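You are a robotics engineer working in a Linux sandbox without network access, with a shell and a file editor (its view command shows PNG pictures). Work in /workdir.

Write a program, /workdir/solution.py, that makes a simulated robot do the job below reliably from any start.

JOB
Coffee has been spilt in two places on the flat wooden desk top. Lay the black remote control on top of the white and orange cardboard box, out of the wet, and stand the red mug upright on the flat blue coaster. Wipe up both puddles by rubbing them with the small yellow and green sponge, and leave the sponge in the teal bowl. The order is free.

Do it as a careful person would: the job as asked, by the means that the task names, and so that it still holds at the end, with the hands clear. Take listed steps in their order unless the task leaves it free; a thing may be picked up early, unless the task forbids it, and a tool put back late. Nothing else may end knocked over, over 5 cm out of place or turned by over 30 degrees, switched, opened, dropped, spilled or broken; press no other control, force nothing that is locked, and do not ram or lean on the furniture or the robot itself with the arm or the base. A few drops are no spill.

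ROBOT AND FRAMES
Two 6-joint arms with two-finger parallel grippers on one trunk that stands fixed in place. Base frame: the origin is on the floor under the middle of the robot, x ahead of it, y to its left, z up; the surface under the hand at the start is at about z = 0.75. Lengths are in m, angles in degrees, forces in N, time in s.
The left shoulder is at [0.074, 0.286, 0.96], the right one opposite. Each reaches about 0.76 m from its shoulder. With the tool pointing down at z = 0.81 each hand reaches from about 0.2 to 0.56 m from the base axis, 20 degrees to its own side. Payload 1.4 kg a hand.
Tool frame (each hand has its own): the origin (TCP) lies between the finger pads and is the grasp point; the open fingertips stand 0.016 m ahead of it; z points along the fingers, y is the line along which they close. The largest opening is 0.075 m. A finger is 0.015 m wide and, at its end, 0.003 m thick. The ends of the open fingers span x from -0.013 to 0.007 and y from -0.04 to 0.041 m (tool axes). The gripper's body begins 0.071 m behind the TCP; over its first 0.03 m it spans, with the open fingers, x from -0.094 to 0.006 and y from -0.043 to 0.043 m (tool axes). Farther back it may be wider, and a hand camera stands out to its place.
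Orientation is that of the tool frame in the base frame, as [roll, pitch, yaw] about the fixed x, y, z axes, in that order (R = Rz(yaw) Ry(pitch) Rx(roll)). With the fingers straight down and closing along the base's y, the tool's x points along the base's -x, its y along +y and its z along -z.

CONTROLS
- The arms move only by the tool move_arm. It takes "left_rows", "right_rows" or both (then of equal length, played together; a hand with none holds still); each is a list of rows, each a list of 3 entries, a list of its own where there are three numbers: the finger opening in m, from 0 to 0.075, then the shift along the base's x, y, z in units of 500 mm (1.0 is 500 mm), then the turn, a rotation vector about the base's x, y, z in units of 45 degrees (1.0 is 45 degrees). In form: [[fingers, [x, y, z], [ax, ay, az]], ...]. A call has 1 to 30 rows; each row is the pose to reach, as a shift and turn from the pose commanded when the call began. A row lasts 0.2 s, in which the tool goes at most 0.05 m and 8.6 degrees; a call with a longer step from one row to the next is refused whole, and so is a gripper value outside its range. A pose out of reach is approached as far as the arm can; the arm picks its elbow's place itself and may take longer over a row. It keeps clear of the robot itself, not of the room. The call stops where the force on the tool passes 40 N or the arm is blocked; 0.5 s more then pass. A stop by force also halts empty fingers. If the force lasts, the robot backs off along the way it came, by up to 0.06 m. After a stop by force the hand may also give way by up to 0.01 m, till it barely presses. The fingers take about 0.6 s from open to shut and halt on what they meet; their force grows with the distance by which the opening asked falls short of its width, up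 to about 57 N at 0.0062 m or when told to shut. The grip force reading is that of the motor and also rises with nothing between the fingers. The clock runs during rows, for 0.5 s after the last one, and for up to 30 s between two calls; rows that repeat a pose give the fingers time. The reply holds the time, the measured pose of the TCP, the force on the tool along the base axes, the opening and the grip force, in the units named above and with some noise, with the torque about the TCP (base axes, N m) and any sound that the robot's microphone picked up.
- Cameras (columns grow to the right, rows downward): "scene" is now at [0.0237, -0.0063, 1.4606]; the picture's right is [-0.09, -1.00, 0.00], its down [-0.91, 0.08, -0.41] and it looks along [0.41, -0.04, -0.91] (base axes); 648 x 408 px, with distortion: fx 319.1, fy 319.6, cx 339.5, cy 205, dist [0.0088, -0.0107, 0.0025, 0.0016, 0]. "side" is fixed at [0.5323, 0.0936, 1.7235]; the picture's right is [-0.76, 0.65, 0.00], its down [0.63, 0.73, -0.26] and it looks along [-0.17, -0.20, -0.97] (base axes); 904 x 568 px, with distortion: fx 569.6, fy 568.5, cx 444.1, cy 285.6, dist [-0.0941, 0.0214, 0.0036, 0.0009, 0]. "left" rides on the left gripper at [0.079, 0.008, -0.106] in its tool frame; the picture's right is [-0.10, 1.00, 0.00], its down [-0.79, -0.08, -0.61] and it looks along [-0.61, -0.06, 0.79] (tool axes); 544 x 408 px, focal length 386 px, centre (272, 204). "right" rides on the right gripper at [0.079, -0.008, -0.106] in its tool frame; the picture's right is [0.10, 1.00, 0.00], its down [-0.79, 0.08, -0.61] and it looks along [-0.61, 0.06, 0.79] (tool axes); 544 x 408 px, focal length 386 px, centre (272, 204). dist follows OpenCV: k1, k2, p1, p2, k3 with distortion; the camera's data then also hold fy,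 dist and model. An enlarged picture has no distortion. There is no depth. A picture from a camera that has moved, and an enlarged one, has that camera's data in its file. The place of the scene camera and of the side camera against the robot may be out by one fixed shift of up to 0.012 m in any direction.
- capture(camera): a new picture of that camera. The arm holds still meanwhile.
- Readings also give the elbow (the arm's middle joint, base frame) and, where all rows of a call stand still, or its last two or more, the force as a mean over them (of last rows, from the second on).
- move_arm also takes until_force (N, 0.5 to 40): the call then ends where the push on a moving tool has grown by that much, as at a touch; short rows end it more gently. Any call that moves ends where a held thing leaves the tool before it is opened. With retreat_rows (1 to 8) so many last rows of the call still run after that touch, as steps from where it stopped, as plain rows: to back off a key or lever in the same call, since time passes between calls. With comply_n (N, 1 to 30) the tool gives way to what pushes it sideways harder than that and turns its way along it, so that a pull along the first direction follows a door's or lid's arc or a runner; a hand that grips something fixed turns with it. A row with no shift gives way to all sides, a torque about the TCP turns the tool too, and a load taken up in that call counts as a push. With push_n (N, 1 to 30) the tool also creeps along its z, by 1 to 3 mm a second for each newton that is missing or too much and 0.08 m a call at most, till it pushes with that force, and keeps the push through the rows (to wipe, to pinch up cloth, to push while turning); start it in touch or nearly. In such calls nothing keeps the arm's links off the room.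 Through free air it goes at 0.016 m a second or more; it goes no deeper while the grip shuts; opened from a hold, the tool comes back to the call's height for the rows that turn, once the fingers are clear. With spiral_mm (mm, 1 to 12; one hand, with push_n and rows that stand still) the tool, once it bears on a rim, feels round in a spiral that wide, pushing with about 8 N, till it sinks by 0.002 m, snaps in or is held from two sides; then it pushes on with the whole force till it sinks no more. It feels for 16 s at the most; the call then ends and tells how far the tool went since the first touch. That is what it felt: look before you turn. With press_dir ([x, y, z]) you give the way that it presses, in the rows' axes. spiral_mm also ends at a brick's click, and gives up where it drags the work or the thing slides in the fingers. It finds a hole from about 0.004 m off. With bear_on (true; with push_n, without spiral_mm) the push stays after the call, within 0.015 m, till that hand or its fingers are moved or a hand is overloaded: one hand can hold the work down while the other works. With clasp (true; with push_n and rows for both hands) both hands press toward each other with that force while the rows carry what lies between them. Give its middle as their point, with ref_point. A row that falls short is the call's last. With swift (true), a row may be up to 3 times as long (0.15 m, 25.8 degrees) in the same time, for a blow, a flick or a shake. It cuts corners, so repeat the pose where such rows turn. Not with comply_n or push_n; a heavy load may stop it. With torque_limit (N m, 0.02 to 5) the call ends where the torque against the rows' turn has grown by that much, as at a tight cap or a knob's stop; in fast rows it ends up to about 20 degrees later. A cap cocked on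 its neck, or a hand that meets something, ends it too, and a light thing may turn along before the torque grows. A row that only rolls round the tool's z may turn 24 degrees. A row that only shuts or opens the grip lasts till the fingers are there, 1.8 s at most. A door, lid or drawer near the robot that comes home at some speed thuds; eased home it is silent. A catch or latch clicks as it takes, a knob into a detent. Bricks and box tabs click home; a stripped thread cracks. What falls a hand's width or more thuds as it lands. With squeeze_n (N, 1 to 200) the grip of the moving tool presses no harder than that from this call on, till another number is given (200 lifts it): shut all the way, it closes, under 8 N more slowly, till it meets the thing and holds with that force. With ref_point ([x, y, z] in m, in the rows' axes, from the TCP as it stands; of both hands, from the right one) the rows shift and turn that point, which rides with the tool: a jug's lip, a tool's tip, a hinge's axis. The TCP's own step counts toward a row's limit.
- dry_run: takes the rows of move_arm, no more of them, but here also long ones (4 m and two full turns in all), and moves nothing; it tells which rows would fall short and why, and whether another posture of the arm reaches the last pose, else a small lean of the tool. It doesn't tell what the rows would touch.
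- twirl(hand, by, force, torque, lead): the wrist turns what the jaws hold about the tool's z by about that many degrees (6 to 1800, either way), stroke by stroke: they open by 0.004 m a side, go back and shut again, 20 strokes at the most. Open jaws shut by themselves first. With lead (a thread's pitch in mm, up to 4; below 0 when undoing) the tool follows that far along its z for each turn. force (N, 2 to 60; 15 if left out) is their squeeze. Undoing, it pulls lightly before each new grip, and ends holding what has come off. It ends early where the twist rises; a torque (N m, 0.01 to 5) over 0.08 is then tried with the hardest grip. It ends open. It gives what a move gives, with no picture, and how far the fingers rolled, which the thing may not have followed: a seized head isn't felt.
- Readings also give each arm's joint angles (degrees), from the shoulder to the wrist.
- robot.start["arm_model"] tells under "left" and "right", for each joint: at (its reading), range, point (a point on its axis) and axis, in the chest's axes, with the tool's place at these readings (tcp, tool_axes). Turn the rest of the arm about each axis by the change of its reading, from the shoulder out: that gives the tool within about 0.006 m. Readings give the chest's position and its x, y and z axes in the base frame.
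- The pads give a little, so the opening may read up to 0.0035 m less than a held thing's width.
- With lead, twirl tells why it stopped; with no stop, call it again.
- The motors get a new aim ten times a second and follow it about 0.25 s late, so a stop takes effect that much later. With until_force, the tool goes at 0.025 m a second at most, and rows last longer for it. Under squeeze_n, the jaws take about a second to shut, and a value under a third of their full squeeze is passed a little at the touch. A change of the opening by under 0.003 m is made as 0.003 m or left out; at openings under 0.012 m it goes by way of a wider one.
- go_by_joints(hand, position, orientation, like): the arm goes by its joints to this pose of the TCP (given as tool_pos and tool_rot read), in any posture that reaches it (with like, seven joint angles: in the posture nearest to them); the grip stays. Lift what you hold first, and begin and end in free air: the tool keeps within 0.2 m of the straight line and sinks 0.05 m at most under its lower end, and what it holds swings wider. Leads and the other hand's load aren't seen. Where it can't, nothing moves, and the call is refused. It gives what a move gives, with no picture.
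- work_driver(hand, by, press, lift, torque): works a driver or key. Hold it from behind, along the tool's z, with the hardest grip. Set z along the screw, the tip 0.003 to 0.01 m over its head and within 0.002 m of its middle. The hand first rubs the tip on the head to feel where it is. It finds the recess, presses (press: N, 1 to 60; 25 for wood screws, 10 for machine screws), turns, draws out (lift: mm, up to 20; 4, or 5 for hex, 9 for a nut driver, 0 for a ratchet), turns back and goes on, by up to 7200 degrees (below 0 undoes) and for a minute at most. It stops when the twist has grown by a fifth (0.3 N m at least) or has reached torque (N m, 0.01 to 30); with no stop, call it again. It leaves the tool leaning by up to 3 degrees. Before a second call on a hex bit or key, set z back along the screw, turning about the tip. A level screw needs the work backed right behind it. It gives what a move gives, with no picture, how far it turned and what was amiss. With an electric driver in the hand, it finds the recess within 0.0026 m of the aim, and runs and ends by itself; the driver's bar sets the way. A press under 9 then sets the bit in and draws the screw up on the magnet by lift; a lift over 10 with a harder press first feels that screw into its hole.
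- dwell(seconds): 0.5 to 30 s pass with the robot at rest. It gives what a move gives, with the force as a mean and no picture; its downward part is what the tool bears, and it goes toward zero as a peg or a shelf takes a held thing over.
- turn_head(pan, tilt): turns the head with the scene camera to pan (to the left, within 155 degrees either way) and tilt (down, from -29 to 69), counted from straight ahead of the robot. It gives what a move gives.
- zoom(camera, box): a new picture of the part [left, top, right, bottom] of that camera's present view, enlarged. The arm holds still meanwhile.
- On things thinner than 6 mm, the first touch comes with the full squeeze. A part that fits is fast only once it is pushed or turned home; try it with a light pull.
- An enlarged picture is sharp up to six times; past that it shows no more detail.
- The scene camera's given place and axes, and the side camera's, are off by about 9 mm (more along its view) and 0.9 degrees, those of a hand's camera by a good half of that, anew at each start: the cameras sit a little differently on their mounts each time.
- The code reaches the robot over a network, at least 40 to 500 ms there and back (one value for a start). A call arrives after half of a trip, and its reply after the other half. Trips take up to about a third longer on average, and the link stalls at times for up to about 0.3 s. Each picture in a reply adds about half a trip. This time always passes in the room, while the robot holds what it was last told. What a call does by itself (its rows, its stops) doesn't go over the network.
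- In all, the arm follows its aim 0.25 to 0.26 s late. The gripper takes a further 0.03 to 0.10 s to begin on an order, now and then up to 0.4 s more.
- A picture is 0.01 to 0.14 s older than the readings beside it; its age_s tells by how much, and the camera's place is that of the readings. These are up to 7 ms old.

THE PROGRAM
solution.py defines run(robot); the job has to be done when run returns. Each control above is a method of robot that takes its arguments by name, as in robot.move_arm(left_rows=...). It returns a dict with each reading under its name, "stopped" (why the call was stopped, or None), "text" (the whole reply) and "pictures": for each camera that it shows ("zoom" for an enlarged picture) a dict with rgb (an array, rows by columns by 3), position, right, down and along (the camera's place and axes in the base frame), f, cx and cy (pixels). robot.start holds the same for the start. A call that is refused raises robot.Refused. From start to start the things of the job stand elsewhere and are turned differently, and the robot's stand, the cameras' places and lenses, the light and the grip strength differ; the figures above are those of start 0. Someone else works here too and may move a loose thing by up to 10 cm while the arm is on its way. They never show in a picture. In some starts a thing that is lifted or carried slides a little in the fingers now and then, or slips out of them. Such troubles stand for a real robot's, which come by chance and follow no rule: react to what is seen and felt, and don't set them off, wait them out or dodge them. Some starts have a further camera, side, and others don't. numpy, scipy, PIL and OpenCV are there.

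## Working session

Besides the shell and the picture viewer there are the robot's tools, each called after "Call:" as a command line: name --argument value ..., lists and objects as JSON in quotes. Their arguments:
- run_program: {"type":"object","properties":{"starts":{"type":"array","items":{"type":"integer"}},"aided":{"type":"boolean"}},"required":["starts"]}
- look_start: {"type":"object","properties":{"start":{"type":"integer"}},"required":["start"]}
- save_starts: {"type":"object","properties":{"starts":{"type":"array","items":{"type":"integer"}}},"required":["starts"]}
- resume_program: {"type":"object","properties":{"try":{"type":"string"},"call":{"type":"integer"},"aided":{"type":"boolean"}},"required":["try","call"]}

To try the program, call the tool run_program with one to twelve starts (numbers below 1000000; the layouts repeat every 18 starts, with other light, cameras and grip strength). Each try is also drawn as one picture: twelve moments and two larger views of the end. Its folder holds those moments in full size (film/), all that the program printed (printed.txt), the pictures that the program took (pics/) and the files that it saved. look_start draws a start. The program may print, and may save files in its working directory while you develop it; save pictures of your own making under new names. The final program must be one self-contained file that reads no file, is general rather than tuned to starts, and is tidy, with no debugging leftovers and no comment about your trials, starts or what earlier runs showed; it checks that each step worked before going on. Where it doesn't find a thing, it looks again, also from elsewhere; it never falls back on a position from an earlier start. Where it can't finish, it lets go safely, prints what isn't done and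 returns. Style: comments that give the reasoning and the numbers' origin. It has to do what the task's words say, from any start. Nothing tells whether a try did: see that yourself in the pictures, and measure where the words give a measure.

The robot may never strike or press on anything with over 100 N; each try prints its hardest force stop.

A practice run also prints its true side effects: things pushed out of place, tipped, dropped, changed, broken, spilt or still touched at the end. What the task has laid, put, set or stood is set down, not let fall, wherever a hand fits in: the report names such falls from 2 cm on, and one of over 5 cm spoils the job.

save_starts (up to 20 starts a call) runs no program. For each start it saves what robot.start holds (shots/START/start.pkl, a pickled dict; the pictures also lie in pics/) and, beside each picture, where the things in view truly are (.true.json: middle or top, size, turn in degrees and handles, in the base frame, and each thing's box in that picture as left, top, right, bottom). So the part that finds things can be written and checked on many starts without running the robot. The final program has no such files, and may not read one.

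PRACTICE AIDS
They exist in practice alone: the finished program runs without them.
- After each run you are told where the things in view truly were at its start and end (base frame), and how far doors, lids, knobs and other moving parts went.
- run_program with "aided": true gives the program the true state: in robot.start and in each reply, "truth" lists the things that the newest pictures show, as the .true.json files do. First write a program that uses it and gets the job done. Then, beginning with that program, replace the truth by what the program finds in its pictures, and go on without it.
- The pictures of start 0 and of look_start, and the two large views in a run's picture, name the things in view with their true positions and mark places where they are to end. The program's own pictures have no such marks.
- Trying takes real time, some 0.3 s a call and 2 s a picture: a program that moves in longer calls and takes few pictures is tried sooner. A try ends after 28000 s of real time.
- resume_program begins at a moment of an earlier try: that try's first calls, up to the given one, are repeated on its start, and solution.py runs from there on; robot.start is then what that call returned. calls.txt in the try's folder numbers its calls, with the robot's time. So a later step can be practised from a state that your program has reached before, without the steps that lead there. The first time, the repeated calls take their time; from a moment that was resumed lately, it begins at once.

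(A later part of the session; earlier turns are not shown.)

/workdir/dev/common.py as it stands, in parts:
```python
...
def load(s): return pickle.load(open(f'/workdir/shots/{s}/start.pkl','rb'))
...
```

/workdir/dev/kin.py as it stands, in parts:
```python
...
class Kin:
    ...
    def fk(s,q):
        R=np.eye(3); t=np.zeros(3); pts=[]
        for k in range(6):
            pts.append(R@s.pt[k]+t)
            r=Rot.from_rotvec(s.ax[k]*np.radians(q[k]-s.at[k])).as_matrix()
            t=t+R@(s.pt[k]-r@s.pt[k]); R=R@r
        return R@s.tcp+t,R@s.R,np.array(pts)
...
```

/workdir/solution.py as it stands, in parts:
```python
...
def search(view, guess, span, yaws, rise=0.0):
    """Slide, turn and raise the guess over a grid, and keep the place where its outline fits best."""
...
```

```bash
cd /workdir; cat src/e_plan.py src/f_job.py
```

```text
# ------------------------------------------------------------------------------ finding room

# The robot's own black platform ends at x = 0.15 and stands up to 0.12 m above the desk.
PLATFORM = Thing(Shape("", 0.60, 0.96, 0.12, 0.001), np.array([-0.15, 0.0, DESK_Z]))

# Where a hand looks from before it takes a thing. First from so far behind and above its grasp
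# that the thing shows whole, then from the height at which the fingertips are just over it.
LOOKS = {"mug": ((0.06, 0.055), 0.040), "remote": ((0.09, 0.090), 0.035), "sponge": ((0.04, 0.080), 0.036)}


def holds_for(name, thing):
    """The ways to take a thing, each with what speaks against it (0 is best)."""
    shape = thing.shape
    if name == "mug":
        # It is wider than the fingers open, so they pinch its wall just under the rim. The coaster
        # is only reached with the hand leaning far forward, which also keeps the wrist under the
        # microphone. Held by its left wall, the mug stays in view of the head.
        return [(Hold(name, shape, np.array([-0.003, -side * 0.037, 0.011 - shape.height]), yaw, tilt, 0.05),
                 abs(tilt - 50) / 100 + 0.3 * (side < 0))
                for side in (1, -1) for tilt in (56, 50, 42, 34) for yaw in range(0, 360, 10)]
    # The others are taken across. At a tilt of 25 the hand's camera sees them best.
    turns = list(itertools.product((0, 180), range(5, 45, 5)))
    if name == "sponge":       # by its upper 23 mm, so that the fingertips stay clear while it rubs
        foot = (0.023 - shape.height - TIP_DROP) * UP
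        return [(Hold(name, shape, foot, yaw, tilt, OPEN), abs(tilt - 25) / 100) for yaw, tilt in turns]
    # The remote with the fingertips 3 mm off the desk. Where the box stands close by, the finger
    # on that side comes down close to the remote, or short of its middle and so past the box's corner.
    return [(Hold(name, shape, np.array([short, 0.0, -TIP_DROP - 0.003]), yaw, tilt, 0.066, aside),
             abs(tilt - 25) / 100 + 20 * abs(aside) + 120 * short ** 2)
            for yaw, tilt in turns for aside in (0.0, -0.008, 0.008) for short in (0.0, 0.025, 0.045)]


class Planner:
    """Rates poses of one arm among the things as they now stand, all in that arm's own readings."""

    def __init__(self, arm, desk, without=()):
        self.arm = arm
        without = set(without) | ({arm.load.name} if arm.load else set())
        self.obstacles = [PLATFORM] + [thing.shifted(arm.offset) for name, thing in desk.things.items()
                                       if name not in without]

    def room(self, pose, width, hold=None):
        """Least distance of the hand, and of what it holds, from the obstacles."""
        balls = np.vstack(self.arm.body(pose, width) + ((hold.thing_at(pose).balls(),) if hold else ()))
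        return min((thing.gap(balls[:, :3]) - balls[:, 3]).min() for thing in self.obstacles)

    def rate(self, pose, width, hold=None):
        """1 with 2 cm of room and 15 degrees to spare in every joint; under 0 it can't be done.

        The hand's model is generous, so up to 5 mm of overlap mean a brush at the worst.
        """
        reach = self.arm.posture(pose)[0] / 15
        return reach if reach < 0 else min(reach, (self.room(pose, width, hold) + 0.005) / 0.025, 1.0)

    def grasp_pose(self, hold, thing):
        heading = self.arm.facing(thing.foot, thing.yaw - hold.yaw)
        return hold.pose_for(thing.foot + hold.aside * along(heading + 90), heading)

    def rate_grasp(self, hold, thing):
        pose = self.grasp_pose(hold, thing)
        rating = self.rate(pose, hold.opening)
        if rating > 0 and thing.shape is MUG:
            rating = min(rating, thing.handle_gap(self.arm.body(pose, hold.opening)[0][:, :3]).min() / 0.02)
        return rating

    def look_pose(self, hold, thing):
        """A pose behind and above a thing's middle, less far behind where there is no room for it."""
        back, up = LOOKS[hold.name][0]
        grasp = self.grasp_pose(hold, thing)
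        over = replace(grasp, pos=thing.foot).at_height(grasp.pos[2] + up)
        poses = [over.shifted(-share * back * along(over.heading)) for share in (1, 0.7, 0.4, 0)]
        return max(poses, key=lambda pose: min(self.rate(pose, hold.opening), 0.7))

    def best_place(self, hold, foot, yaw=None):
        """The best pose to set a held thing down at a place, lying along yaw if given: (rating, pose)."""
        own = bearing(foot - self.arm.base)
        if yaw is None:
            headings = [(own + off, abs(off - 10) / 300) for off in range(-60, 61, 10)]
        else:
            headings = [(self.arm.facing(foot, yaw + end + off - hold.yaw), abs(off) / 40)
                        for end in (0, 180) for off in (0, -10, 10, -20, 20, -30, 30)]
        best = (-np.inf, None)
        for heading, against in headings:
            pose = hold.pose_for(foot, heading)
            raised = pose.shifted(0.06 * UP - 0.03 * along(heading))       # as when the hand leaves
            rating = min(self.rate(pose, hold.opening, hold), self.arm.posture(raised)[0] / 8)
            if rating > 0 and rating - against > best[0]:
                best = (rating - against, pose)
        return best

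    def way_to(self, end, margin):
        """Poses that lead to the end: straight where there is room, else over at the lowest clear height."""
        arm, start = self.arm, self.arm.pose
        for level in np.arange(min(start.pos[2], end.pos[2]), 1.02, 0.005):
            a, b = start.at_height(max(level, start.pos[2])), end.at_height(max(level, end.pos[2]))
            if all(self.room(arm.between(a, b, share), arm.width, arm.load) > margin
                   for share in np.linspace(0, 1, 17)):
                break
        return [a] * bool(level > start.pos[2]) + [b] + [end] * bool(level > end.pos[2])

    def strokes(self, hold, wet):
        """Poses for rubbing a wet patch: from side to side, working back toward the robot.

        Pushed ahead, the sponge digs in, as the wrist gives way downward; sideways it slides.
        It trails the aim by up to 15 mm, so its middle is sent right to the patch's sides.
        """
        middle = (wet.min(axis=0) + wet.max(axis=0)) / 2
        best = (-np.inf, None)
        for off in range(-60, 61, 15):
            heading = bearing(middle - self.arm.base) + off
            frame = turn(heading * UP)
            own = (wet - middle) @ frame
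            low, high = own.min(axis=0), own.max(axis=0)
            ahead = (low[0] + high[0]) / 2 + max((high[0] - low[0]) / 2 - 0.025, 0.008) * np.linspace(1, -1, 7)
            sides = (low[1] + high[1]) / 2 + max((high[1] - low[1]) / 2 + 0.005, 0.028) * (-1.0) ** np.arange(7)
            poses, cut = [], 0.0
            for spot in np.c_[ahead, sides, np.zeros(7)] @ frame.T:
                # A stroke is cut short where it would come within 1 cm of something.
                for share in np.linspace(1, 0, 11):
                    pose = hold.pose_for(middle + share * spot, heading)
                    if self.rate(pose, self.arm.width, hold) > 0.6:
                        break
                poses.append(pose)
                cut += 1 - share
            rating = min(self.rate(pose, self.arm.width, hold) for pose in poses) - cut - abs(off) / 200
            if rating > best[0]:
                best = (rating, poses)
        return best[1]


# ------------------------------------------------------------------------------ the job

SPONGE_SQUEEZE = 0.62          # share of its width that the sponge is squeezed to: about 8 N
# What the fingers read in a sound grip. The mug's wall is 4.5 mm thick, but a flat finger
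# spans its curve, and the more so the deeper it reaches in.
GRIP_WIDTHS = {"mug": (0.0065, 0.015), "remote": (0.036, 0.047)}


class Job:
    def __init__(self, robot):
        self.left, self.right = self.arms = [Arm(robot, side) for side in ("left", "right")]
        for arm in self.arms:
            shots = [(View(robot.start["pictures"][arm.side]), arm.pos, arm.axes)]
            arm.move(self.parked(arm), 0.045)
            arm.calibrate(shots + [(arm.take(), arm.pos, arm.axes)])
        self.desk = Desk(robot, self.arms)
        self.desk.calibrate()
        self.seen = set()
        self.has_rubbed = self.dry = False

    @staticmethod
    def parked(arm):
        """High up at its own side, where it is out of the head's view."""
        return Pose(np.array([0.24, 0.43 * arm.outward, 1.0]), 30 * arm.outward, 0.0)

    def planner(self, arm, *without):
        return Planner(arm, self.desk, without)

    def travel(self, arm, end):
        """Go to a pose clear of everything. A load goes gently and no higher than it must."""
        if not arm.load:
            arm.drop_trim()
        # Under the mug's weight the hand hangs up to 2 cm lower than it reads.
        margin = 0.03 if arm.load and arm.load.shape is MUG else 0.02
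        for pose in self.planner(arm).way_to(end, margin):
            arm.move(pose, 0.02 if arm.load else 0.035)
            self.check_load(arm)

    def check_load(self, arm):
        if arm.load and not arm.holds():
            raise Setback(f"the {arm.load.name} has slipped out of the fingers")

    # -- taking and setting down

    def choose_hold(self, arm, name, rate_goal):
        """The hold that suits both the grasp and what has to be done with the thing afterwards."""
        thing = self.desk.things[name].shifted(arm.offset)
        planner = self.planner(arm, name)
        rated = [(planner.rate_grasp(hold, thing), against, hold) for hold, against in holds_for(name, thing)]
        best, best_rating = None, -np.inf
        for grasp, against, hold in sorted(rated, key=lambda entry: entry[1] - entry[0]):
            if grasp > 0 and grasp - against > best_rating:
                rating = min(grasp, rate_goal(hold)) - against
                if rating > best_rating:
                    best, best_rating = hold, rating
        if best is None:
            raise Setback(f"there is no way to take the {name} where it has to go")
        return best

    def close_in(self, arm, hold):
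        """Bring the open fingers round a thing, guided by the hand's camera."""
        name = hold.name
        planner = self.planner(arm, name)
        thing = self.desk.things[name].shifted(arm.offset)
        level = thing.foot[2]
        arm.opening = hold.opening
        self.travel(arm, self.planner(arm).look_pose(hold, thing))
        if self.desk.has_moved(name):
            raise Setback(f"the {name} has been moved")
        # Head and hand disagree by up to 3 cm sideways and 2 cm in height.
        view = arm.look()
        thing, lean = refine(view, search(view, thing, 0.036, [thing.yaw], 0.02), rise=0.012, lean=3.0, pivot=arm.pos)
        if thing.support < SURE or abs(thing.foot[2] - level) > 0.025:
            raise Setback(f"the {arm.side} hand doesn't find the {name}")
        arm.move(planner.grasp_pose(hold, thing).shifted(LOOKS[name][1] * UP), 0.015)
        # From so near only part of the thing shows, so the first look's findings are kept to.
        thing = refine(arm.look(lean), thing, slack=0.004, rise=0.004, lean=1.0, pivot=arm.pos)[0]
        if thing.support < SURE:
            raise Setback(f"the {name} isn't under the fingers")
        arm.offset = (thing.foot - self.desk.things[name].foot) * (1, 1, 0)
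        grasp = planner.grasp_pose(hold, thing)
        arm.pose = grasp.at_height(arm.pose.pos[2])
        if arm.sink(grasp.pos[2], 0.007, 0.008) and arm.pos[2] > grasp.pos[2] + 0.007:
            raise Setback(f"the {arm.side} hand has met something on its way down")

    def take(self, arm, hold):
        """Grip a thing and lift it."""
        self.close_in(arm, hold)
        arm.set_opening(SPONGE_SQUEEZE * hold.shape.width if hold.name == "sponge" else 0.0)
        least, most = GRIP_WIDTHS.get(hold.name, (arm.opening - 0.005, arm.opening + 0.005))
        if not (arm.holds() and least < arm.width < most):
            raise Setback(f"the fingers didn't close properly on the {hold.name}")
        arm.load, arm.taken_from = hold, self.desk.things.pop(hold.name)
        arm.drop_trim()
        arm.move(replace(arm.pose, pos=arm.pos + 0.045 * UP), 0.012)
        arm.make_up()
        self.check_load(arm)

    def bring_over(self, arm, name, rise, lengthwise):
        """Carry the held thing to above another that is seen to be in place. Returns the pose to set it down."""
        for _ in range(3):
            base = self.desk.things[name]
            goal = base.foot + rise * UP + arm.offset
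            down = self.planner(arm, name).best_place(arm.load, goal, base.yaw if lengthwise else None)[1]
            if down is None:
                raise Setback(f"the {name} is out of reach")
            self.travel(arm, down.shifted((base.top - goal[2] + 0.05) * UP))
            if not self.desk.has_moved(name):
                return down
            if name not in self.desk.survey():
                break
        raise Setback(f"the {name} has been moved")

    def land(self, arm, height):
        """Lower the held thing until it is felt to bear, near the height where it should."""
        # The lag has to grow by more than the thing's weight: 4 N for the mug, 1 N for the others.
        if not arm.sink(height - 0.03, 0.011 if arm.load.shape is MUG else 0.006, 0.005):
            raise Setback(f"nothing bears the {arm.load.name}")
        self.check_load(arm)

    def centre_mug(self, arm):
        """With the mug down, its height is known and the head sees where it stands. Shift it if need be."""
        coaster = self.desk.things["coaster"]
        goal = coaster.foot + COASTER.height * UP
        for _ in range(3):
            mug = arm.carried().shifted(-arm.offset)
            mug = seek(self.desk.picture(goal + 0.04 * UP, 0.14), replace(mug, foot=np.r_[mug.foot[:2], goal[2]]), 0.04)
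            # The coaster is 16 mm wider than the mug's foot.
            if mug.support < SURE or level_gap(mug.foot, goal) < 0.007:
                return
            down = replace(arm.pose, pos=arm.pos + goal - mug.foot)
            arm.move(arm.pose.shifted(0.045 * UP), 0.015)
            arm.move(down.at_height(arm.pose.pos[2]), 0.01)
            self.land(arm, down.pos[2])

    def let_go(self, arm):
        """Open the fingers and draw them out, up and back along their own slant."""
        arm.relax(0.004)
        self.desk.things[arm.load.name] = arm.carried().shifted(-arm.offset)
        arm.set_opening(arm.load.opening)
        arm.load = None
        arm.move(arm.pose.shifted(0.03 * UP - 0.008 * along(arm.pose.heading)), 0.015)
        arm.move(arm.pose.shifted(0.035 * UP - 0.03 * along(arm.pose.heading)), 0.025)

    def put_aside(self, arm):
        """Set the held thing down on the free place nearest to where it was taken."""
        arm.move(arm.pose.shifted(0.04 * UP), 0.015)
        self.desk.survey()
        planner = self.planner(arm)
        grid = np.arange(-0.12, 0.121, 0.02)
        home = np.r_[arm.taken_from.foot[:2], MAT_Z] + arm.offset
        for shift in sorted((np.array([x, y, 0.0]) for x in grid if x > -0.03 for y in grid), key=np.linalg.norm):
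            rating, down = planner.best_place(arm.load, home + shift)
            if rating > 0.3:
                self.travel(arm, down.shifted(0.04 * UP))
                return
        raise Setback(f"there is no free place for the {arm.load.name}")

    def clear_away(self, arm):
        """Bring a hand from wherever it is back to its side, empty."""
        parked = self.parked(arm)
        for attempt in range(4):
            try:
                if arm.load and arm.holds():
                    if attempt < 2:    # after that, wherever it is will have to do
                        self.put_aside(arm)
                    arm.sink(DESK_Z - 0.03 - arm.load.foot[2], 0.011, 0.005)
                    self.let_go(arm)
                arm.load = None
                if np.linalg.norm(arm.pos - parked.pos) > 0.03:
                    arm.drop_trim()
                    if arm.opening < arm.width + 0.003 and arm.holds():
                        arm.set_opening(min(arm.width + 0.035, OPEN))
                    # At this height the hand passes over anything, even the mug on the box.
                    arm.move(arm.pose.at_height(max(arm.pose.pos[2], 0.93)), 0.025)
                    arm.opening = OPEN
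                    arm.move(parked, 0.04)
                return
            except Setback as setback:
                print(f"While clearing the {arm.side} hand away: {setback}.")

    # -- the steps

    def move_onto(self, name, base_name):
        arm, base = self.left, self.desk.things[base_name]
        lengthwise = name == "remote"
        goal = base.foot + base.shape.height * UP + arm.offset
        planner = self.planner(arm, name, base_name)
        self.take(arm, self.choose_hold(
            arm, name, lambda hold: planner.best_place(hold, goal, base.yaw if lengthwise else None)[0]))
        self.land(arm, self.bring_over(arm, base_name, base.shape.height, lengthwise).pos[2])
        if name == "mug":
            self.centre_mug(arm)
        self.let_go(arm)

    def use_sponge(self):
        arm, desk = self.right, self.desk
        # The strokes reach up to 4 cm beyond a puddle's middle.
        places = [puddle.mean(axis=0) for puddle in desk.puddles]
        places = [place + 0.04 * along(bearing(place - arm.base)) for place in places]
        places.append(desk.things["bowl"].foot)
        planner = self.planner(arm, *desk.things)
        self.take(arm, self.choose_hold(
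            arm, "sponge", lambda hold: min(planner.best_place(hold, place + arm.offset)[0] for place in places)))
        if not self.dry:
            self.wipe_up(arm)
        self.land(arm, self.bring_over(arm, "bowl", 0.006, False).pos[2])
        self.let_go(arm)

    def wipe_up(self, arm):
        """Rub wherever the head sees coffee, until it sees none."""
        # From here the hand hides neither the puddles nor the bowl.
        aside = arm.load.pose_for(np.array([0.33, -0.36, DESK_Z + 0.07]), -10.0)
        for _ in range(5):
            self.travel(arm, aside)
            self.desk.survey()
            patches = [patch for patch in map(self.desk.still_wet, self.desk.puddles) if len(patch)]
            if not patches:
                self.dry = len(self.desk.puddles) == 2
                return
            self.has_rubbed = True
            for patch in patches:
                self.rub(arm, patch + arm.offset)

    def rub(self, arm, wet):
        poses = self.planner(arm).strokes(arm.load, wet)
        level = poses[0].pos[2]
        self.travel(arm, poses[0].shifted(0.035 * UP))
        arm.drop_trim()
        arm.sink(level - 0.02, 0.004, 0.004)
        level = arm.pose.pos[2]
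        for pose in poses[1:]:
            arm.move(pose.at_height(level), 0.016)
            self.check_load(arm)
            if level_gap(arm.pos, pose.pos) > 0.028:       # it sticks: press less
                level += 0.003
        arm.move(replace(arm.pose, pos=arm.pos + 0.04 * UP), 0.015)

    # -- what is left to do

    def look_over(self):
        """Survey the desk, and look from elsewhere for what doesn't show."""
        desk = self.desk
        self.seen = desk.survey()
        if len(desk.puddles) < 2 and not self.has_rubbed:
            desk.find_puddles()
        for arm in self.arms:
            missing = NAMES - {"wallet"} - self.seen
            if self.rests_on("mug", "coaster", 0.05):
                missing -= {"coaster"}
            if missing:
                # From the side and high up, the hand sees behind the box and the mug.
                arm.move(Pose(np.array([0.40, 0.30 * arm.outward, 1.0]), -55 * arm.outward, 0.0), 0.04)
                self.seen |= desk.survey(arm.look(), missing)
                self.clear_away(arm)

    def rests_on(self, name, base, within):
        """Whether a thing was just seen on another, within a distance of its middle."""
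        things = self.desk.things
        return (name in self.seen and base in things and level_gap(things[name].foot, things[base].foot) < within
                and (base == "bowl" or things[name].foot[2] > things[base].top - 0.003))

    def undone(self):
        """The steps that the latest survey shows not to be done: (words, things needed, action)."""
        steps = []
        if not self.rests_on("mug", "coaster", 0.014):
            steps.append(("standing the mug on the coaster", {"mug", "coaster"},
                          lambda: self.move_onto("mug", "coaster")))
        if not self.rests_on("remote", "box", 0.025):
            steps.append(("laying the remote on the box", {"remote", "box"},
                          lambda: self.move_onto("remote", "box")))
        if not self.dry or not self.rests_on("sponge", "bowl", 0.035):
            steps.append(("leaving the sponge in the bowl" if self.dry else "wiping up the coffee",
                          {"sponge", "bowl"}, self.use_sponge))
        return steps

    def work(self):
        tries = Counter()
        while True:
            self.look_over()
            steps = [step for step in self.undone() if step[1] <= self.seen and tries[step[0]] < 3]
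            if not steps:
                return
            words, _, action = steps[0]
            tries[words] += 1
            try:
                action()
            except Setback as setback:
                print(f"While {words}: {setback}.")
            for arm in self.arms:
                self.clear_away(arm)


def run(robot):
    job = Job(robot)
    job.work()
    left = [words for words, _, _ in job.undone()]
    print("Not done: " + "; ".join(left) + "." if left else "All is done.")
```

```bash
cd /workdir; cat dev/rec.py dev/z_dev.py dev/tl.py dev/replay.py; ls runs/009_start19; sed -n 20,45p runs/009_start19/calls.txt | cut -c1-400
```

```text
# ---- development only
import pickle
class Rec:
    def __init__(s,robot): s._r=robot; s.start=robot.start; s.Refused=robot.Refused; s.log=[('start',{},robot.start)]
    def __getattr__(s,name):
        f=getattr(s._r,name)
        def call(**kw):
            r=f(**kw); s.log.append((name,kw,r))
            if r.get('stopped'): print('  STOP',r['time'],r['stopped'][:70])
            return r
        return call
    def note(s,*a): s.log.append(('note',{},a))
    def save(s): pickle.dump(s.log,open('log.pkl','wb'))
def true_thing(T,name):
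    key={'mug':'mug','coaster':'printed coaster','box':'thermal box','remote':'remote control','bowl':'food bowl','sponge':'sponge'}[name]
    t=[t for t in T if t['name']==key][0]; c=np.array(t['centre'],float); shape=globals()[name.upper()]
    if name=='sponge':
        k=np.array(t['corners'])[:,:2]; e=[k[1]-k[0],k[2]-k[1]]; e=max(e,key=np.linalg.norm)
        return Thing(shape,np.r_[c[:2],c[2]-0.016],bearing(e))
    yaw=t['yaw']+(90 if name=='remote' else 0); c[2]=t['foot_top_z'][0]
    if name=='mug': c=c-0.019*along(yaw)
    return Thing(shape,c,yaw)
def mm(v): return np.round(np.array(v)*1000,1)


_run=run
def run(robot):
    robot=Rec(robot)
    try: _run(robot)
    finally: robot.save()
import sys; from common import *
run=sys.argv[1]; L=pickle.load(open(f'/workdir/runs/{run}/log.pkl','rb')); a=int(sys.argv[2]); b=int(sys.argv[3])
aim={s:np.array(L[0][2][s+'_tool_pos']) for s in('left','right')}; last={}
short={'mug':'mug','remote control':'rem','sponge':'spo','thermal box':'box','printed coaster':'coa','food bowl':'bowl','leather wallet':'wal'}
for i,(n,k,r) in enumerate(L):
    out=''
    if n=='move_arm':
        s='left' if 'left_rows' in k else 'right'; rows=k[s+'_rows']; p=np.array(r[s+'_tool_pos']); aim[s]=aim[s]+0.5*np.array(rows[-1][1])
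        R=Rot.from_euler('xyz',r[s+'_tool_rot'],degrees=True).as_matrix()
        out=f"{r['time']:.0f}s {s[0]} n{len(rows)} {p.round(3)} lag{((p-aim[s])*1000).round().astype(int)} h{np.degrees(np.arctan2(R[1,1],R[0,1]))-90:.0f} t{np.degrees(np.arccos(-R[2,2])):.0f} w{r[s+'_width']*1000:.1f} g{r[s+'_gripper_force']:.0f} F{np.round(r[s+'_force']).astype(int)} {(r['stopped'] or '')[:60]}"
        ex=[l for l in r['text'].split('\n') if not l.startswith(('left','right','chest','head','time','stopped'))]
        if ex: out+=str(ex)
        if r['stopped']: aim[s]=p
    elif n in('capture','zoom'): out=n[0]+':'+k['camera']
    else: out=n
    for t in (r.get('truth') or []) if isinstance(r,dict) else []:
        if t['name'] in short:
            v=(tuple(t['centre']),t.get('yaw'),t.get('tilt'))
            if last.get(t['name'])!=v: out+=f" {short[t['name']]}{list(v[0])},{v[1]},{v[2]}"; last[t['name']]=v
    if a<=i<=b: print(i,out)
"""replay RUN: runs the run's own solution.py against its log; records every refine() result"""
import sys,types; from common import *
class Done(Exception): pass
class Fake:
    class Refused(Exception): pass
    def __init__(s,L,stop): s.L=[e for e in L]; s.i=0; s.start=L[0][2]; s.stop=stop
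    def __getattr__(s,name):
        def call(**kw):
            s.i+=1
            while s.i<len(s.L) and s.L[s.i][0]=='note': s.i+=1
            if s.i>=len(s.L) or s.i>s.stop: raise Done()
            n,k,r=s.L[s.i]
            if n!=name: print('diverged at',s.i,n,name); raise Done()
            return r
        return call
def module(path):
    S=types.ModuleType('S'); sys.modules['S']=S; exec(compile(open(path).read(),path,'exec'),S.__dict__); return S
def replay(run,stop=9999,path=None,hook=None):
    L=pickle.load(open(f'/workdir/runs/{run}/log.pkl','rb'))
    S=module(path or f'/workdir/runs/{run}/solution.py'); R=Fake(L,stop); fits=[]
    f0=S.refine
    def refine(view,guess,*a,**k):
        out=f0(view,guess,*a,**k); fits.append((R.i,view,guess,k,out)); return out
    S.refine=refine
    if hook: hook(S,R)
    job=S.Job.__new__(S.Job)
    try: job.__init__(R); job.work()
    except (Done,S.Setback): pass
    return S,L,job,fits
def truth_at(L,i):
    T={}
    for n,k,r in L[:i+1]:
        if isinstance(r,dict):
            for t in r.get('truth') or []: T[t['name']]=t
    return T
calls.txt
film
film.png
log.pkl
pics
printed.txt
solution.py
20 25.5 s move_arm
21 27.1 s move_arm
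22 29.0 s move_arm
23 30.4 s move_arm
24 33.7 s move_arm
25 33.9 s zoom
26 38.8 s move_arm
27 39.0 s zoom
28 39.5 s capture
29 41.4 s move_arm
30 41.7 s capture
31 42.8 s move_arm
32 44.1 s move_arm
33 46.9 s move_arm
34 47.1 s zoom
35 52.4 s move_arm
36 52.6 s zoom
37 53.0 s capture
38 55.1 s move_arm
39 55.4 s capture
40 56.5 s move_arm
41 57.9 s move_arm
42 60.8 s move_arm
43 61.0 s zoom
44 66.7 s move_arm
45 67.0 s zoom
```

```bash
cd /workdir/dev; python tl.py 009_start19 17 36; python - <<'E'
import pickle,numpy as np
L=pickle.load(open('/workdir/runs/009_start19/log.pkl','rb'))
for i in (20,21,22,23,24,26):
    print(i,L[i][2]['text']); print([ (np.round(r[1],3).tolist(),np.round(r[2],2).tolist()) for r in L[i][1]['left_rows']]); print()
E
cat ../runs/009_start19/printed.txt
```

```text
17 23s l n1 [0.322 0.188 0.857] lag[1 0 2] h-44 t50 w50.0 g0 F[0 0 2] 
18 24s l n1 [0.323 0.188 0.85 ] lag[2 1 3] h-44 t50 w50.0 g0 F[0 0 3] 
19 25s l n1 [0.321 0.187 0.842] lag[0 0 3] h-44 t50 w50.0 g0 F[1 2 2] 
20 26s l n1 [0.324 0.187 0.839] lag[1 0 3] h-44 t50 w50.0 g0 F[-2  0  4] 
21 27s l n2 [0.322 0.186 0.839] lag[ 0 -2  3] h-44 t50 w7.5 g53 F[-1  1  2]  mug[0.317, 0.162, 0.801],6.0,0
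22 29s l n5 [0.321 0.189 0.88 ] lag[-2  3 -4] h-44 t49 w0.0 g40 F[ 0  1 -1] stopped in row 5 (left hand): the held thing left the tool;  mug[0.316, 0.182, 0.8],8.0,0
23 30s l n3 [0.319 0.188 0.926] lag[-1 -1 -4] h-44 t49 w0.0 g41 F[-1  0 -3] 
24 34s l n13 [0.24  0.427 0.999] lag[ 0 -3 -1] h30 t0 w75.0 g0 F[ 0 -2 -1] 
25 z:scene
26 39s l n11 [0.27  0.266 0.921] lag[22 58 29] h-15 t30 w50.0 g0 F[3 1 2] 
27 z:scene
28 c:left
29 41s l n5 [0.333 0.27  0.91 ] lag[18 58 27] h-15 t30 w50.0 g0 F[-4  0 -2] 
30 c:left
31 43s l n1 [0.333 0.264 0.905] lag[23 59 30] h-15 t30 w50.0 g0 F[5 1 1] 
32 44s l n3 [0.338 0.271 0.955] lag[20 58 25] h-15 t30 w50.0 g0 F[-1 -1 -4] 
33 47s l n11 [0.285 0.458 1.016] lag[45 28 16] h33 t10 w75.0 g0 F[-4 -2 -2] 
34 z:scene
35 52s l n11 [0.293 0.246 0.91 ] lag[48 32 18] h-22 t39 w50.0 g0 F[3 0 2] 
36 z:scene
20 time: 25.5
left_tool_pos: [0.3236, 0.1874, 0.839]
left_tool_rot: [179.7, 50.3, 135.9]
left_force: [-1.7, 0.0, 4.0]
left_moment: [0.02, 0.11, 0.09]
left_width: 0.05
left_gripper_force: 0.0
left_joint angles: [12.9, -9.3, 0.0, 161.9, -18.6, 66.7, -21.2]
left_elbow: [0.038, 0.3051, 1.2209]
right_tool_pos: [0.2403, -0.4326, 1.0027]
right_tool_rot: [-179.6, -0.4, 149.9]
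right_force: [2.8, -1.7, 1.3]
right_moment: [0.0, 0.02, -0.04]
right_width: 0.075
right_gripper_force: 0.0
right_joint angles: [-35.1, -0.5, 0.0, 100.0, 80.9, 90.4, -5.0]
right_elbow: [0.0751, -0.3101, 1.224]
left joints allow a turn about the tool's z of: [90.0, -150.0]
chest position: [0.0001, 0.0001, 0.96]
chest axes: [[1.0, 0.0, 0.0], [0.0, 1.0, 0.0], [0.0, 0.0, 1.0]]
head pan, tilt: [0.1, 58.0]
[([0.003, 0.001, -0.006], [0.0, 0.0, 0.0])]

21 time: 27.1
left_tool_pos: [0.3225, 0.1856, 0.8391]
left_tool_rot: [-179.5, 50.4, 136.1]
left_force: [-1.4, 0.9, 2.1]
left_mean force: [-0.83, 0.91, 1.86]
left_moment: [-0.05, 0.18, -0.11]
left_width: 0.0075
left_gripper_force: 52.9
left_joint angles: [13.0, -9.4, 0.0, 161.9, -18.4, 66.3, -21.0]
left_elbow: [0.0381, 0.3051, 1.22]
right_tool_pos: [0.2403, -0.4326, 1.0027]
right_tool_rot: [-179.7, -0.4, 149.9]
right_force: [2.8, -1.1, 1.1]
right_mean force: [2.08, -1.18, 1.03]
right_moment: [0.0, 0.07, -0.01]
right_width: 0.075
right_gripper_force: 0.0
right_joint angles: [-35.1, -0.5, 0.0, 100.0, 80.9, 90.4, -5.0]
right_elbow: [0.0751, -0.3101, 1.224]
left joints allow a turn about the tool's z of: [90.0, -150.0]
chest position: [0.0001, 0.0001, 0.96]
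chest axes: [[1.0, 0.0, 0.0], [0.0, 1.0, 0.0], [0.0, 0.0, 1.0]]
head pan, tilt: [0.1, 58.0]
[([0.0, 0.0, 0.0], [0.0, 0.0, 0.0]), ([0.0, 0.0, 0.0], [0.0, 0.0, 0.0])]

22 time: 29.0
left_tool_pos: [0.3207, 0.1887, 0.8796]
left_tool_rot: [-179.8, 49.0, 136.6]
left_force: [0.4, 0.7, -1.3]
left_moment: [0.03, -0.01, 0.07]
left_width: 0.0
left_gripper_force: 40.5
left_joint angles: [13.2, -19.9, 0.0, 155.7, -0.5, 67.5, -20.9]
left_elbow: [-0.008, 0.3159, 1.2077]
right_tool_pos: [0.2403, -0.4326, 1.0027]
right_tool_rot: [-179.7, -0.4, 149.9]
right_force: [1.0, -1.3, 1.7]
right_moment: [-0.02, 0.02, -0.03]
right_width: 0.075
right_gripper_force: 0.1
right_joint angles: [-35.1, -0.5, 0.0, 100.0, 80.9, 90.4, -5.0]
right_elbow: [0.0751, -0.3101, 1.224]
left joints allow a turn about the tool's z of: [100.0, -150.0]
chest position: [0.0001, 0.0001, 0.96]
chest axes: [[1.0, 0.0, 0.0], [0.0, 1.0, 0.0], [0.0, 0.0, 1.0]]
head pan, tilt: [0.1, 58.0]
stopped in row 5 (left hand): the held thing left the tool; the commanded pose is now the measured one
[([0.001, -0.0, 0.019], [0.0, 0.0, 0.0]), ([0.001, -0.001, 0.039], [0.0, 0.0, 0.0]), ([0.001, -0.002, 0.058], [0.0, 0.0, 0.0]), ([0.0, -0.002, 0.077], [0.0, 0.0, 0.0]), ([0.0, -0.003, 0.097], [0.0, 0.0, 0.0])]

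23 time: 30.4
left_tool_pos: [0.3194, 0.1876, 0.926]
left_tool_rot: [-179.5, 48.7, 136.7]
left_force: [-0.9, 0.1, -3.0]
left_moment: [-0.03, -0.13, -0.07]
left_width: 0.0
left_gripper_force: 40.8
left_joint angles: [13.5, -26.2, 0.0, 147.3, 14.4, 67.6, -20.8]
left_elbow: [-0.0341, 0.3221, 1.197]
right_tool_pos: [0.2401, -0.4326, 1.0026]
right_tool_rot: [-179.6, -0.5, 149.9]
right_force: [0.4, 0.3, 0.1]
right_moment: [0.0, 0.01, 0.0]
right_width: 0.075
right_gripper_force: 0.0
right_joint angles: [-35.0, -0.5, 0.0, 100.1, 80.9, 90.4, -4.9]
right_elbow: [0.0751, -0.3101, 1.224]
left joints allow a turn about the tool's z of: [100.0, -150.0]
chest position: [0.0001, 0.0001, 0.96]
chest axes: [[1.0, 0.0, 0.0], [0.0, 1.0, 0.0], [0.0, 0.0, 1.0]]
head pan, tilt: [0.1, 58.0]
[([0.0, 0.0, 0.034], [0.0, -0.0, 0.0]), ([0.0, 0.0, 0.067], [0.0, -0.0, 0.0]), ([0.0, 0.0, 0.101], [0.0, -0.0, 0.0])]

24 time: 33.7
left_tool_pos: [0.2396, 0.4271, 0.9988]
left_tool_rot: [-179.8, 0.0, -150.5]
left_force: [-0.5, -1.7, -1.4]
left_moment: [-0.02, -0.04, -0.01]
left_width: 0.075
left_gripper_force: 0.1
left_joint angles: [-34.4, -1.7, 0.0, 102.0, 79.7, 89.8, -4.9]
left_elbow: [0.0699, 0.307, 1.2239]
right_tool_pos: [0.2401, -0.4326, 1.0026]
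right_tool_rot: [-179.6, -0.5, 149.9]
right_force: [0.6, 0.5, 0.0]
right_moment: [-0.03, 0.02, 0.0]
right_width: 0.075
right_gripper_force: 0.0
right_joint angles: [-35.1, -0.5, 0.0, 100.1, 80.9, 90.4, -4.9]
right_elbow: [0.0751, -0.3101, 1.224]
left joints allow a turn about the tool's z of: [120.0, -130.0]
chest position: [0.0001, 0.0001, 0.96]
chest axes: [[1.0, 0.0, 0.0], [0.0, 1.0, 0.0], [0.0, 0.0, 1.0]]
head pan, tilt: [0.1, 58.0]
[([0.007, 0.045, 0.011], [0.05, 0.06, 0.13]), ([0.01, 0.09, 0.022], [0.1, 0.13, 0.25]), ([0.01, 0.134, 0.032], [0.14, 0.21, 0.38]), ([0.006, 0.177, 0.043], [0.18, 0.29, 0.5]), ([-0.002, 0.219, 0.054], [0.21, 0.37, 0.62]), ([-0.012, 0.259, 0.065], [0.23, 0.46, 0.74]), ([-0.026, 0.298, 0.075], [0.24, 0.55, 0.86]), ([-0.043, 0.335, 0.086], [0.25, 0.64, 0.98]), ([-0.062, 0.369, 0.097], [0.24, 0.74, 1.1]), ([-0.084, 0.401, 0.108], [0.23, 0.84, 1.21]), ([-0.108, 0.431, 0.118], [0.21, 0.94, 1.32]), ([-0.134, 0.458, 0.129], [0.18, 1.05, 1.43]), ([-0.161, 0.483, 0.14], [0.14, 1.16, 1.53])]

26 time: 38.8
left_tool_pos: [0.27, 0.2665, 0.921]
left_tool_rot: [179.9, 30.0, 165.0]
left_force: [3.2, 1.2, 1.5]
left_moment: [0.05, -0.03, -0.01]
left_width: 0.05
left_gripper_force: 0.1
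left_joint angles: [7.6, -31.8, 0.0, 143.1, 38.8, 86.4, -6.5]
left_elbow: [-0.0581, 0.3161, 1.184]
left hand out of reach, approached as far as the arm can: row 9 (row 9: the arm would meet the robot's body; short by 0.022 m and 7.0 degrees)
right_tool_pos: [0.2401, -0.4326, 1.0026]
right_tool_rot: [-179.6, -0.5, 149.9]
right_force: [-0.4, 0.4, -0.2]
right_moment: [0.01, -0.04, -0.04]
right_width: 0.075
right_gripper_force: 0.1
right_joint angles: [-35.1, -0.5, 0.0, 100.1, 80.9, 90.4, -4.9]
right_elbow: [0.0751, -0.3101, 1.224]
left joints allow a turn about the tool's z of: [120.0, 0.0]
chest position: [0.0001, 0.0001, 0.96]
chest axes: [[1.0, 0.0, 0.0], [0.0, 1.0, 0.0], [0.0, 0.0, 1.0]]
head pan, tilt: [0.1, 58.0]
[([0.022, -0.038, -0.02], [0.04, -0.08, -0.13]), ([0.039, -0.077, -0.039], [0.07, -0.15, -0.25]), ([0.053, -0.118, -0.059], [0.09, -0.24, -0.37]), ([0.063, -0.159, -0.079], [0.11, -0.32, -0.5]), ([0.068, -0.202, -0.098], [0.12, -0.41, -0.62]), ([0.07, -0.244, -0.118], [0.12, -0.5, -0.74]), ([0.067, -0.286, -0.137], [0.11, -0.6, -0.86]), ([0.06, -0.327, -0.157], [0.09, -0.69, -0.98]), ([0.049, -0.367, -0.177], [0.06, -0.79, -1.09]), ([0.035, -0.406, -0.196], [0.03, -0.88, -1.2]), ([0.016, -0.443, -0.216], [-0.02, -0.98, -1.31])]

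  STOP 29.0 stopped in row 5 (left hand): the held thing left the tool; the comman
While standing the mug on the coaster: the left arm was stopped: stopped in row 5 (left hand): the held thing left the tool; the commanded pose is now the measured one.
While standing the mug on the coaster: the left hand has met something on its way down.
While standing the mug on the coaster: the left hand has met something on its way down.
While laying the remote on the box: the left hand has met something on its way down.
  STOP 77.3 stopped in row 16 (left hand): the arm was blocked (forearm on somethi
While clearing the left hand away: the left arm was stopped: stopped in row 16 (left hand): the arm was blocked (forearm on something outside); the commanded pose is now the measured one.
  STOP 79.9 stopped in row 2 (left hand): the arm was blocked (forearm on somethin
While clearing the left hand away: the left arm was stopped: stopped in row 2 (left hand): the arm was blocked (forearm on something outside); the commanded pose is now the measured one.
  STOP 82.3 stopped in row 3 (left hand): the arm was blocked (forearm on somethin
While clearing the left hand away: the left arm was stopped: stopped in row 3 (left hand): the arm was blocked (forearm on something outside); the commanded pose is now the measured one.
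  STOP 84.7 stopped in row 3 (left hand): the arm was blocked (forearm on somethin
While clearing the left hand away: the left arm was stopped: stopped in row 3 (left hand): the arm was blocked (forearm on something outside); the commanded pose is now the measured one.
  STOP 89.1 stopped in row 7 (left hand): the arm was blocked (forearm on somethin
While laying the remote on the box: the left arm was stopped: stopped in row 7 (left hand): the arm was blocked (forearm on something outside); the commanded pose is now the measured one.
  STOP 91.4 stopped in row 4 (left hand): the arm was blocked; the commanded pose 
While clearing the left hand away: the left arm was stopped: stopped in row 4 (left hand): the arm was blocked; the commanded pose is now the measured one.
  STOP 93.6 stopped in row 3 (left hand): the arm was blocked (forearm on somethin
While clearing the left hand away: the left arm was stopped: stopped in row 3 (left hand): the arm was blocked (forearm on something outside); the commanded pose is now the measured one.
  STOP 95.8 stopped in row 3 (left hand): the arm was blocked (forearm on somethin
While clearing the left hand away: the left arm was stopped: stopped in row 3 (left hand): the arm was blocked (forearm on something outside); the commanded pose is now the measured one.
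  STOP 143.4 stopped in row 9 (left hand): the arm was blocked; the commanded pose 
While clearing the left hand away: the left arm was stopped: stopped in row 9 (left hand): the arm was blocked; the commanded pose is now the measured one.
Not done: standing the mug on the coaster; laying the remote on the box.
```

```bash
cd /workdir; cat dev/kin.py dev/common.py; cat dev/mk.sh dev/build.sh; python - <<'E'
import pickle,numpy as np
L=pickle.load(open('/workdir/runs/009_start19/log.pkl','rb'))
print(L[0][2]['arm_model'])
import glob
# all out of reach messages so far
for f in sorted(glob.glob('/workdir/runs/*/log.pkl')):
    try: L=pickle.load(open(f,'rb'))
    except Exception as e: continue
    for i,(n,k,r) in enumerate(L):
        if isinstance(r,dict) and 'out of reach' in r.get('text',''):
            l=[x for x in r['text'].split('\n') if 'out of reach' in x][0]; s=l.split()[0]
            print(f.split('/')[-2],i,r[s+'_joint angles'],l[50:200])
E
```

```text
import numpy as np
from scipy.spatial.transform import Rotation as Rot
def unit(v): v=np.asarray(v,float); return v/np.linalg.norm(v)
def tool_rot(heading,tilt=0.0):
    """fingers down, leaning forward by tilt toward heading (deg)"""
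    return Rot.from_euler('z',heading,degrees=True).as_matrix()@Rot.from_euler('y',-tilt,degrees=True).as_matrix()@np.diag([-1.,1,-1])
class Kin:
    def __init__(s,start,side):
        m=start['arm_model'][side]; c=np.array(start['chest position'])
        idx=[0,1,3,4,5,6]
        s.at=np.array(m['at'])[idx]; s.range=np.array(m['range'])[idx]
        s.pt=np.array(m['point'])[idx]+c; s.ax=np.array([unit(a) for a in np.array(m['axis'])[idx]])
        s.tcp=np.array(m['tcp'])+c; s.R=Rot.from_matrix(np.array(m['tool_axes']).T).as_matrix()
        s.l1=np.linalg.norm(s.pt[2]-s.pt[1]); s.l2=np.linalg.norm(s.pt[3]-s.pt[2])
        W=s.pt[4]+s.ax[4]*((s.pt[5]-s.pt[4])@s.ax[4])
        s.l3=np.linalg.norm(W-s.pt[3]); s.w=s.R.T@(W-s.tcp); s.l0=np.linalg.norm((s.pt[1]-s.pt[0])[:2])
        s.sign=None
    def fk(s,q):
        R=np.eye(3); t=np.zeros(3); pts=[]
        for k in range(6):
            pts.append(R@s.pt[k]+t)
            r=Rot.from_rotvec(s.ax[k]*np.radians(q[k]-s.at[k])).as_matrix()
            t=t+R@(s.pt[k]-r@s.pt[k]); R=R@r
        return R@s.tcp+t,R@s.R,np.array(pts)
    def ik(s,p,R,q0=None):
        from scipy.optimize import least_squares
        def res(q):
            a,B,_=s.fk(q); return np.r_[(a-p)*1000,Rot.from_matrix(B@R.T).as_rotvec()*200]
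        r=least_squares(res,s.at if q0 is None else q0,bounds=(s.range[:,0],s.range[:,1]))
        return r.x,np.linalg.norm(r.fun)
import pickle, json, glob, os, numpy as np, cv2
def load(s): return pickle.load(open(f'/workdir/shots/{s}/start.pkl','rb'))
def truth(s):
    T={}
    for f in glob.glob(f'/workdir/shots/{s}/pics/*.true.json'):
        for t in json.load(open(f))['things']: T.setdefault(t['name'],t)
    return T
def sheet(ims,cols,path,labels=None):
    h=max(i.shape[0] for i in ims); w=max(i.shape[1] for i in ims)
    rows=(len(ims)+cols-1)//cols
    out=np.zeros((rows*h,cols*w,3),np.uint8)
    for k,i in enumerate(ims):
        i=np.ascontiguousarray(i).copy()
        if labels: cv2.putText(i,str(labels[k]),(4,18),0,0.6,(255,255,0),2)
        r,c=divmod(k,cols); out[r*h:r*h+i.shape[0],c*w:c*w+i.shape[1]]=i
    cv2.imwrite(path,out[...,::-1])
from scipy.spatial.transform import Rotation as Rot
from scipy.optimize import least_squares
np.set_printoptions(precision=4,suppress=True,linewidth=170)
def cam(p):
    K=np.array([[p['f'],0,p['cx']],[0,p.get('fy',p['f']),p['cy']],[0,0,1.]])
    return K,np.array(p.get('dist',np.zeros(5)),float),Rot.from_matrix(np.array([p['right'],p['down'],p['along']]).T).as_matrix(),np.array(p['position'],float)
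def ray(p,uv):
    K,D,R,c=cam(p); n=cv2.undistortPoints(np.array(uv,float).reshape(-1,1,2),K,D).reshape(-1,2)
    return c,np.c_[n,np.ones(len(n))]@R.T
def proj(p,X,R=None,c=None):
    K,D,R0,c0=cam(p); R=R0 if R is None else R; c=c0 if c is None else c
    return cv2.projectPoints((np.array(X,float).reshape(-1,3)-c)@R,np.zeros(3),np.zeros(3),K,D)[0].reshape(-1,2)
def true_thing(S,T,name):
    key={'mug':'mug','coaster':'printed coaster','box':'thermal box','remote':'remote control','bowl':'food bowl','sponge':'sponge'}[name]
    t=T[key]; c=np.array(t['centre'],float); shape=getattr(S,name.upper())
    if name=='sponge':
        k=np.array(t['corners'])[:,:2]; e=[k[1]-k[0],k[2]-k[1]]; e=max(e,key=np.linalg.norm)
        return S.Thing(shape,np.r_[c[:2],c[2]-0.016],S.bearing(e))
    yaw=t['yaw']+(90 if name=='remote' else 0); c[2]=t['foot_top_z'][0]
    if name=='mug': c=c-0.019*S.along(yaw)
    return S.Thing(shape,c,yaw)
def draw(S,view,things,im=None,lean=None,pivot=None,col=(255,0,255)):
    im=(255*(view.rgb/255.)**0.7).astype(np.uint8) if im is None else im
    for t in things:
        P=S.outline(view,t)[0]
        if t.shape is S.MUG: P=np.vstack([P,t.handle()])
        if lean is not None: P=(P-pivot)@S.turn(lean)+pivot
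        for q in view.project(P):
            if np.abs(q).max()<5000: cv2.circle(im,(int(round(q[0])),int(round(q[1]))),1,col,-1)
    return im
#!/bin/bash
cd /workdir; bash dev/build.sh; cat dev/sol.py dev/rec.py dev/z_dev.py > solution.py; python3 -m py_compile solution.py; date
#!/bin/bash
cd /workdir; cat src/[a-y]_*.py > dev/sol.py
{'left': {'at': [42.4, 13.51, 0.0, 88.74, 77.52, 90.47, 42.41], 'range': [[-148.0, 173.0], [-88.0, 118.0], [0.0, 0.0], [2.0, 175.0], [-88.0, 88.0], [2.0, 178.0], [-118.0, 118.0]], 'point': [[0.06, 0.3, -0.0409], [0.0748, 0.2865, 0.0], [0.0748, 0.2865, 0.0], [0.1203, 0.2449, 0.2567], [0.3065, 0.0748, 0.2633], [0.3359, 0.048, 0.1895], [0.307, 0.0748, 0.154]], 'axis': [[0.0, 0.0, -1.0], [0.6744, 0.7384, 0.0], [0.0, 0.0, 0.0], [0.6744, 0.7384, 0.0], [0.6744, 0.7384, 0.0], [0.7384, -0.6744, 0.004], [-0.0084, -0.0034, 1.0]], 'slides': [False, False, False, False, False, False, False], 'tcp': [0.2641, 0.0752, 0.0227], 'tool_axes': [[-1.0, 0.0, -0.0084], [0.0, 1.0, 0.0034], [0.0084, 0.0034, -1.0]]}, 'right': {'at': [25.7, 7.42, 0.0, 86.07, 86.2, 89.51, 25.88], 'range': [[-148.0, 173.0], [-88.0, 118.0], [0.0, 0.0], [2.0, 175.0], [-88.0, 88.0], [2.0, 178.0], [-118.0, 118.0]], 'point': [[0.06, -0.3, -0.0409], [0.078, -0.2913, 0.0], [0.078, -0.2913, 0.0], [0.1087, -0.2765, 0.2618], [0.3324, -0.1689, 0.3068], [0.3683, -0.1516, 0.233], [0.3328, -0.1684, 0.1975]], 'axis': [[0.0, 0.0, 1.0], [-0.4336, 0.9011, 0.0], [0.0, 0.0, 0.0], [-0.4336, 0.9011, 0.0], [-0.4336, 0.9011, 0.0], [-0.9011, -0.4336, -0.0054], [0.0011, 0.0101, -0.9999]], 'slides': [False, False, False, False, False, False, False], 'tcp': [0.2889, -0.1669, 0.0664], 'tool_axes': [[-1.0, 0.0031, -0.0011], [0.0031, 0.9999, 0.0101], [0.0011, 0.0101, -0.9999]]}}Traceback (most recent call last):
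  File "<stdin>", line 9, in <module>
ValueError: too many values to unpack (expected 3)
```

```bash
cd /workdir; cat dev/kin.py > solution.py; cat >> solution.py <<'E'

import re
def run(robot):
    for side in ('left','right'):
        K=Kin(robot.start,side)
        p0=np.array(robot.start[side+'_tool_pos']); R0=Rot.from_euler('xyz',robot.start[side+'_tool_rot'],degrees=True).as_matrix()
        for el,tilt in ((145,30),(162,50),(110,30)):
          for q1 in (-40,-25,-10,0,8,15,22,30,45,60):
            if side=='right' and el!=145: continue
            rows=[];qs=np.arange(-10,-70,-2.0)
            for q2 in qs:
                q=[q1,q2,el,np.clip(180-tilt-q2-el,-85,85),90,0]
                p,R,_=K.fk(q)
                rows.append([0.075,((p-p0)/0.5).tolist(),(Rot.from_matrix(R@R0.T).as_rotvec(degrees=True)/45).tolist()])
            try:
                r=robot.dry_run(**{side+'_rows':rows})
                t=r['text']
                m=re.search(r'row (\d+)',t)
                print(side,el,q1,qs[int(m.group(1))-1] if m else None, t[:230].replace('\n',' | ') if q1 in (8,-40) else '')
            except robot.Refused as e: print('refused',e)
    p=[0.24,0.43,1.0]
    r=robot.go_by_joints(hand='left',position=p,orientation=[180,0,-150],like=[-34.4,-1.7,0,102,79.7,89.8,-4.9]); print(r['text'])
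    r=robot.go_by_joints(hand='left',position=p,orientation=[180,0,-150],like=[-34.4,-1.7,0,102,79.7,89.8,-4.9]); print(r['text'])
E
```

```text
(no output)
```

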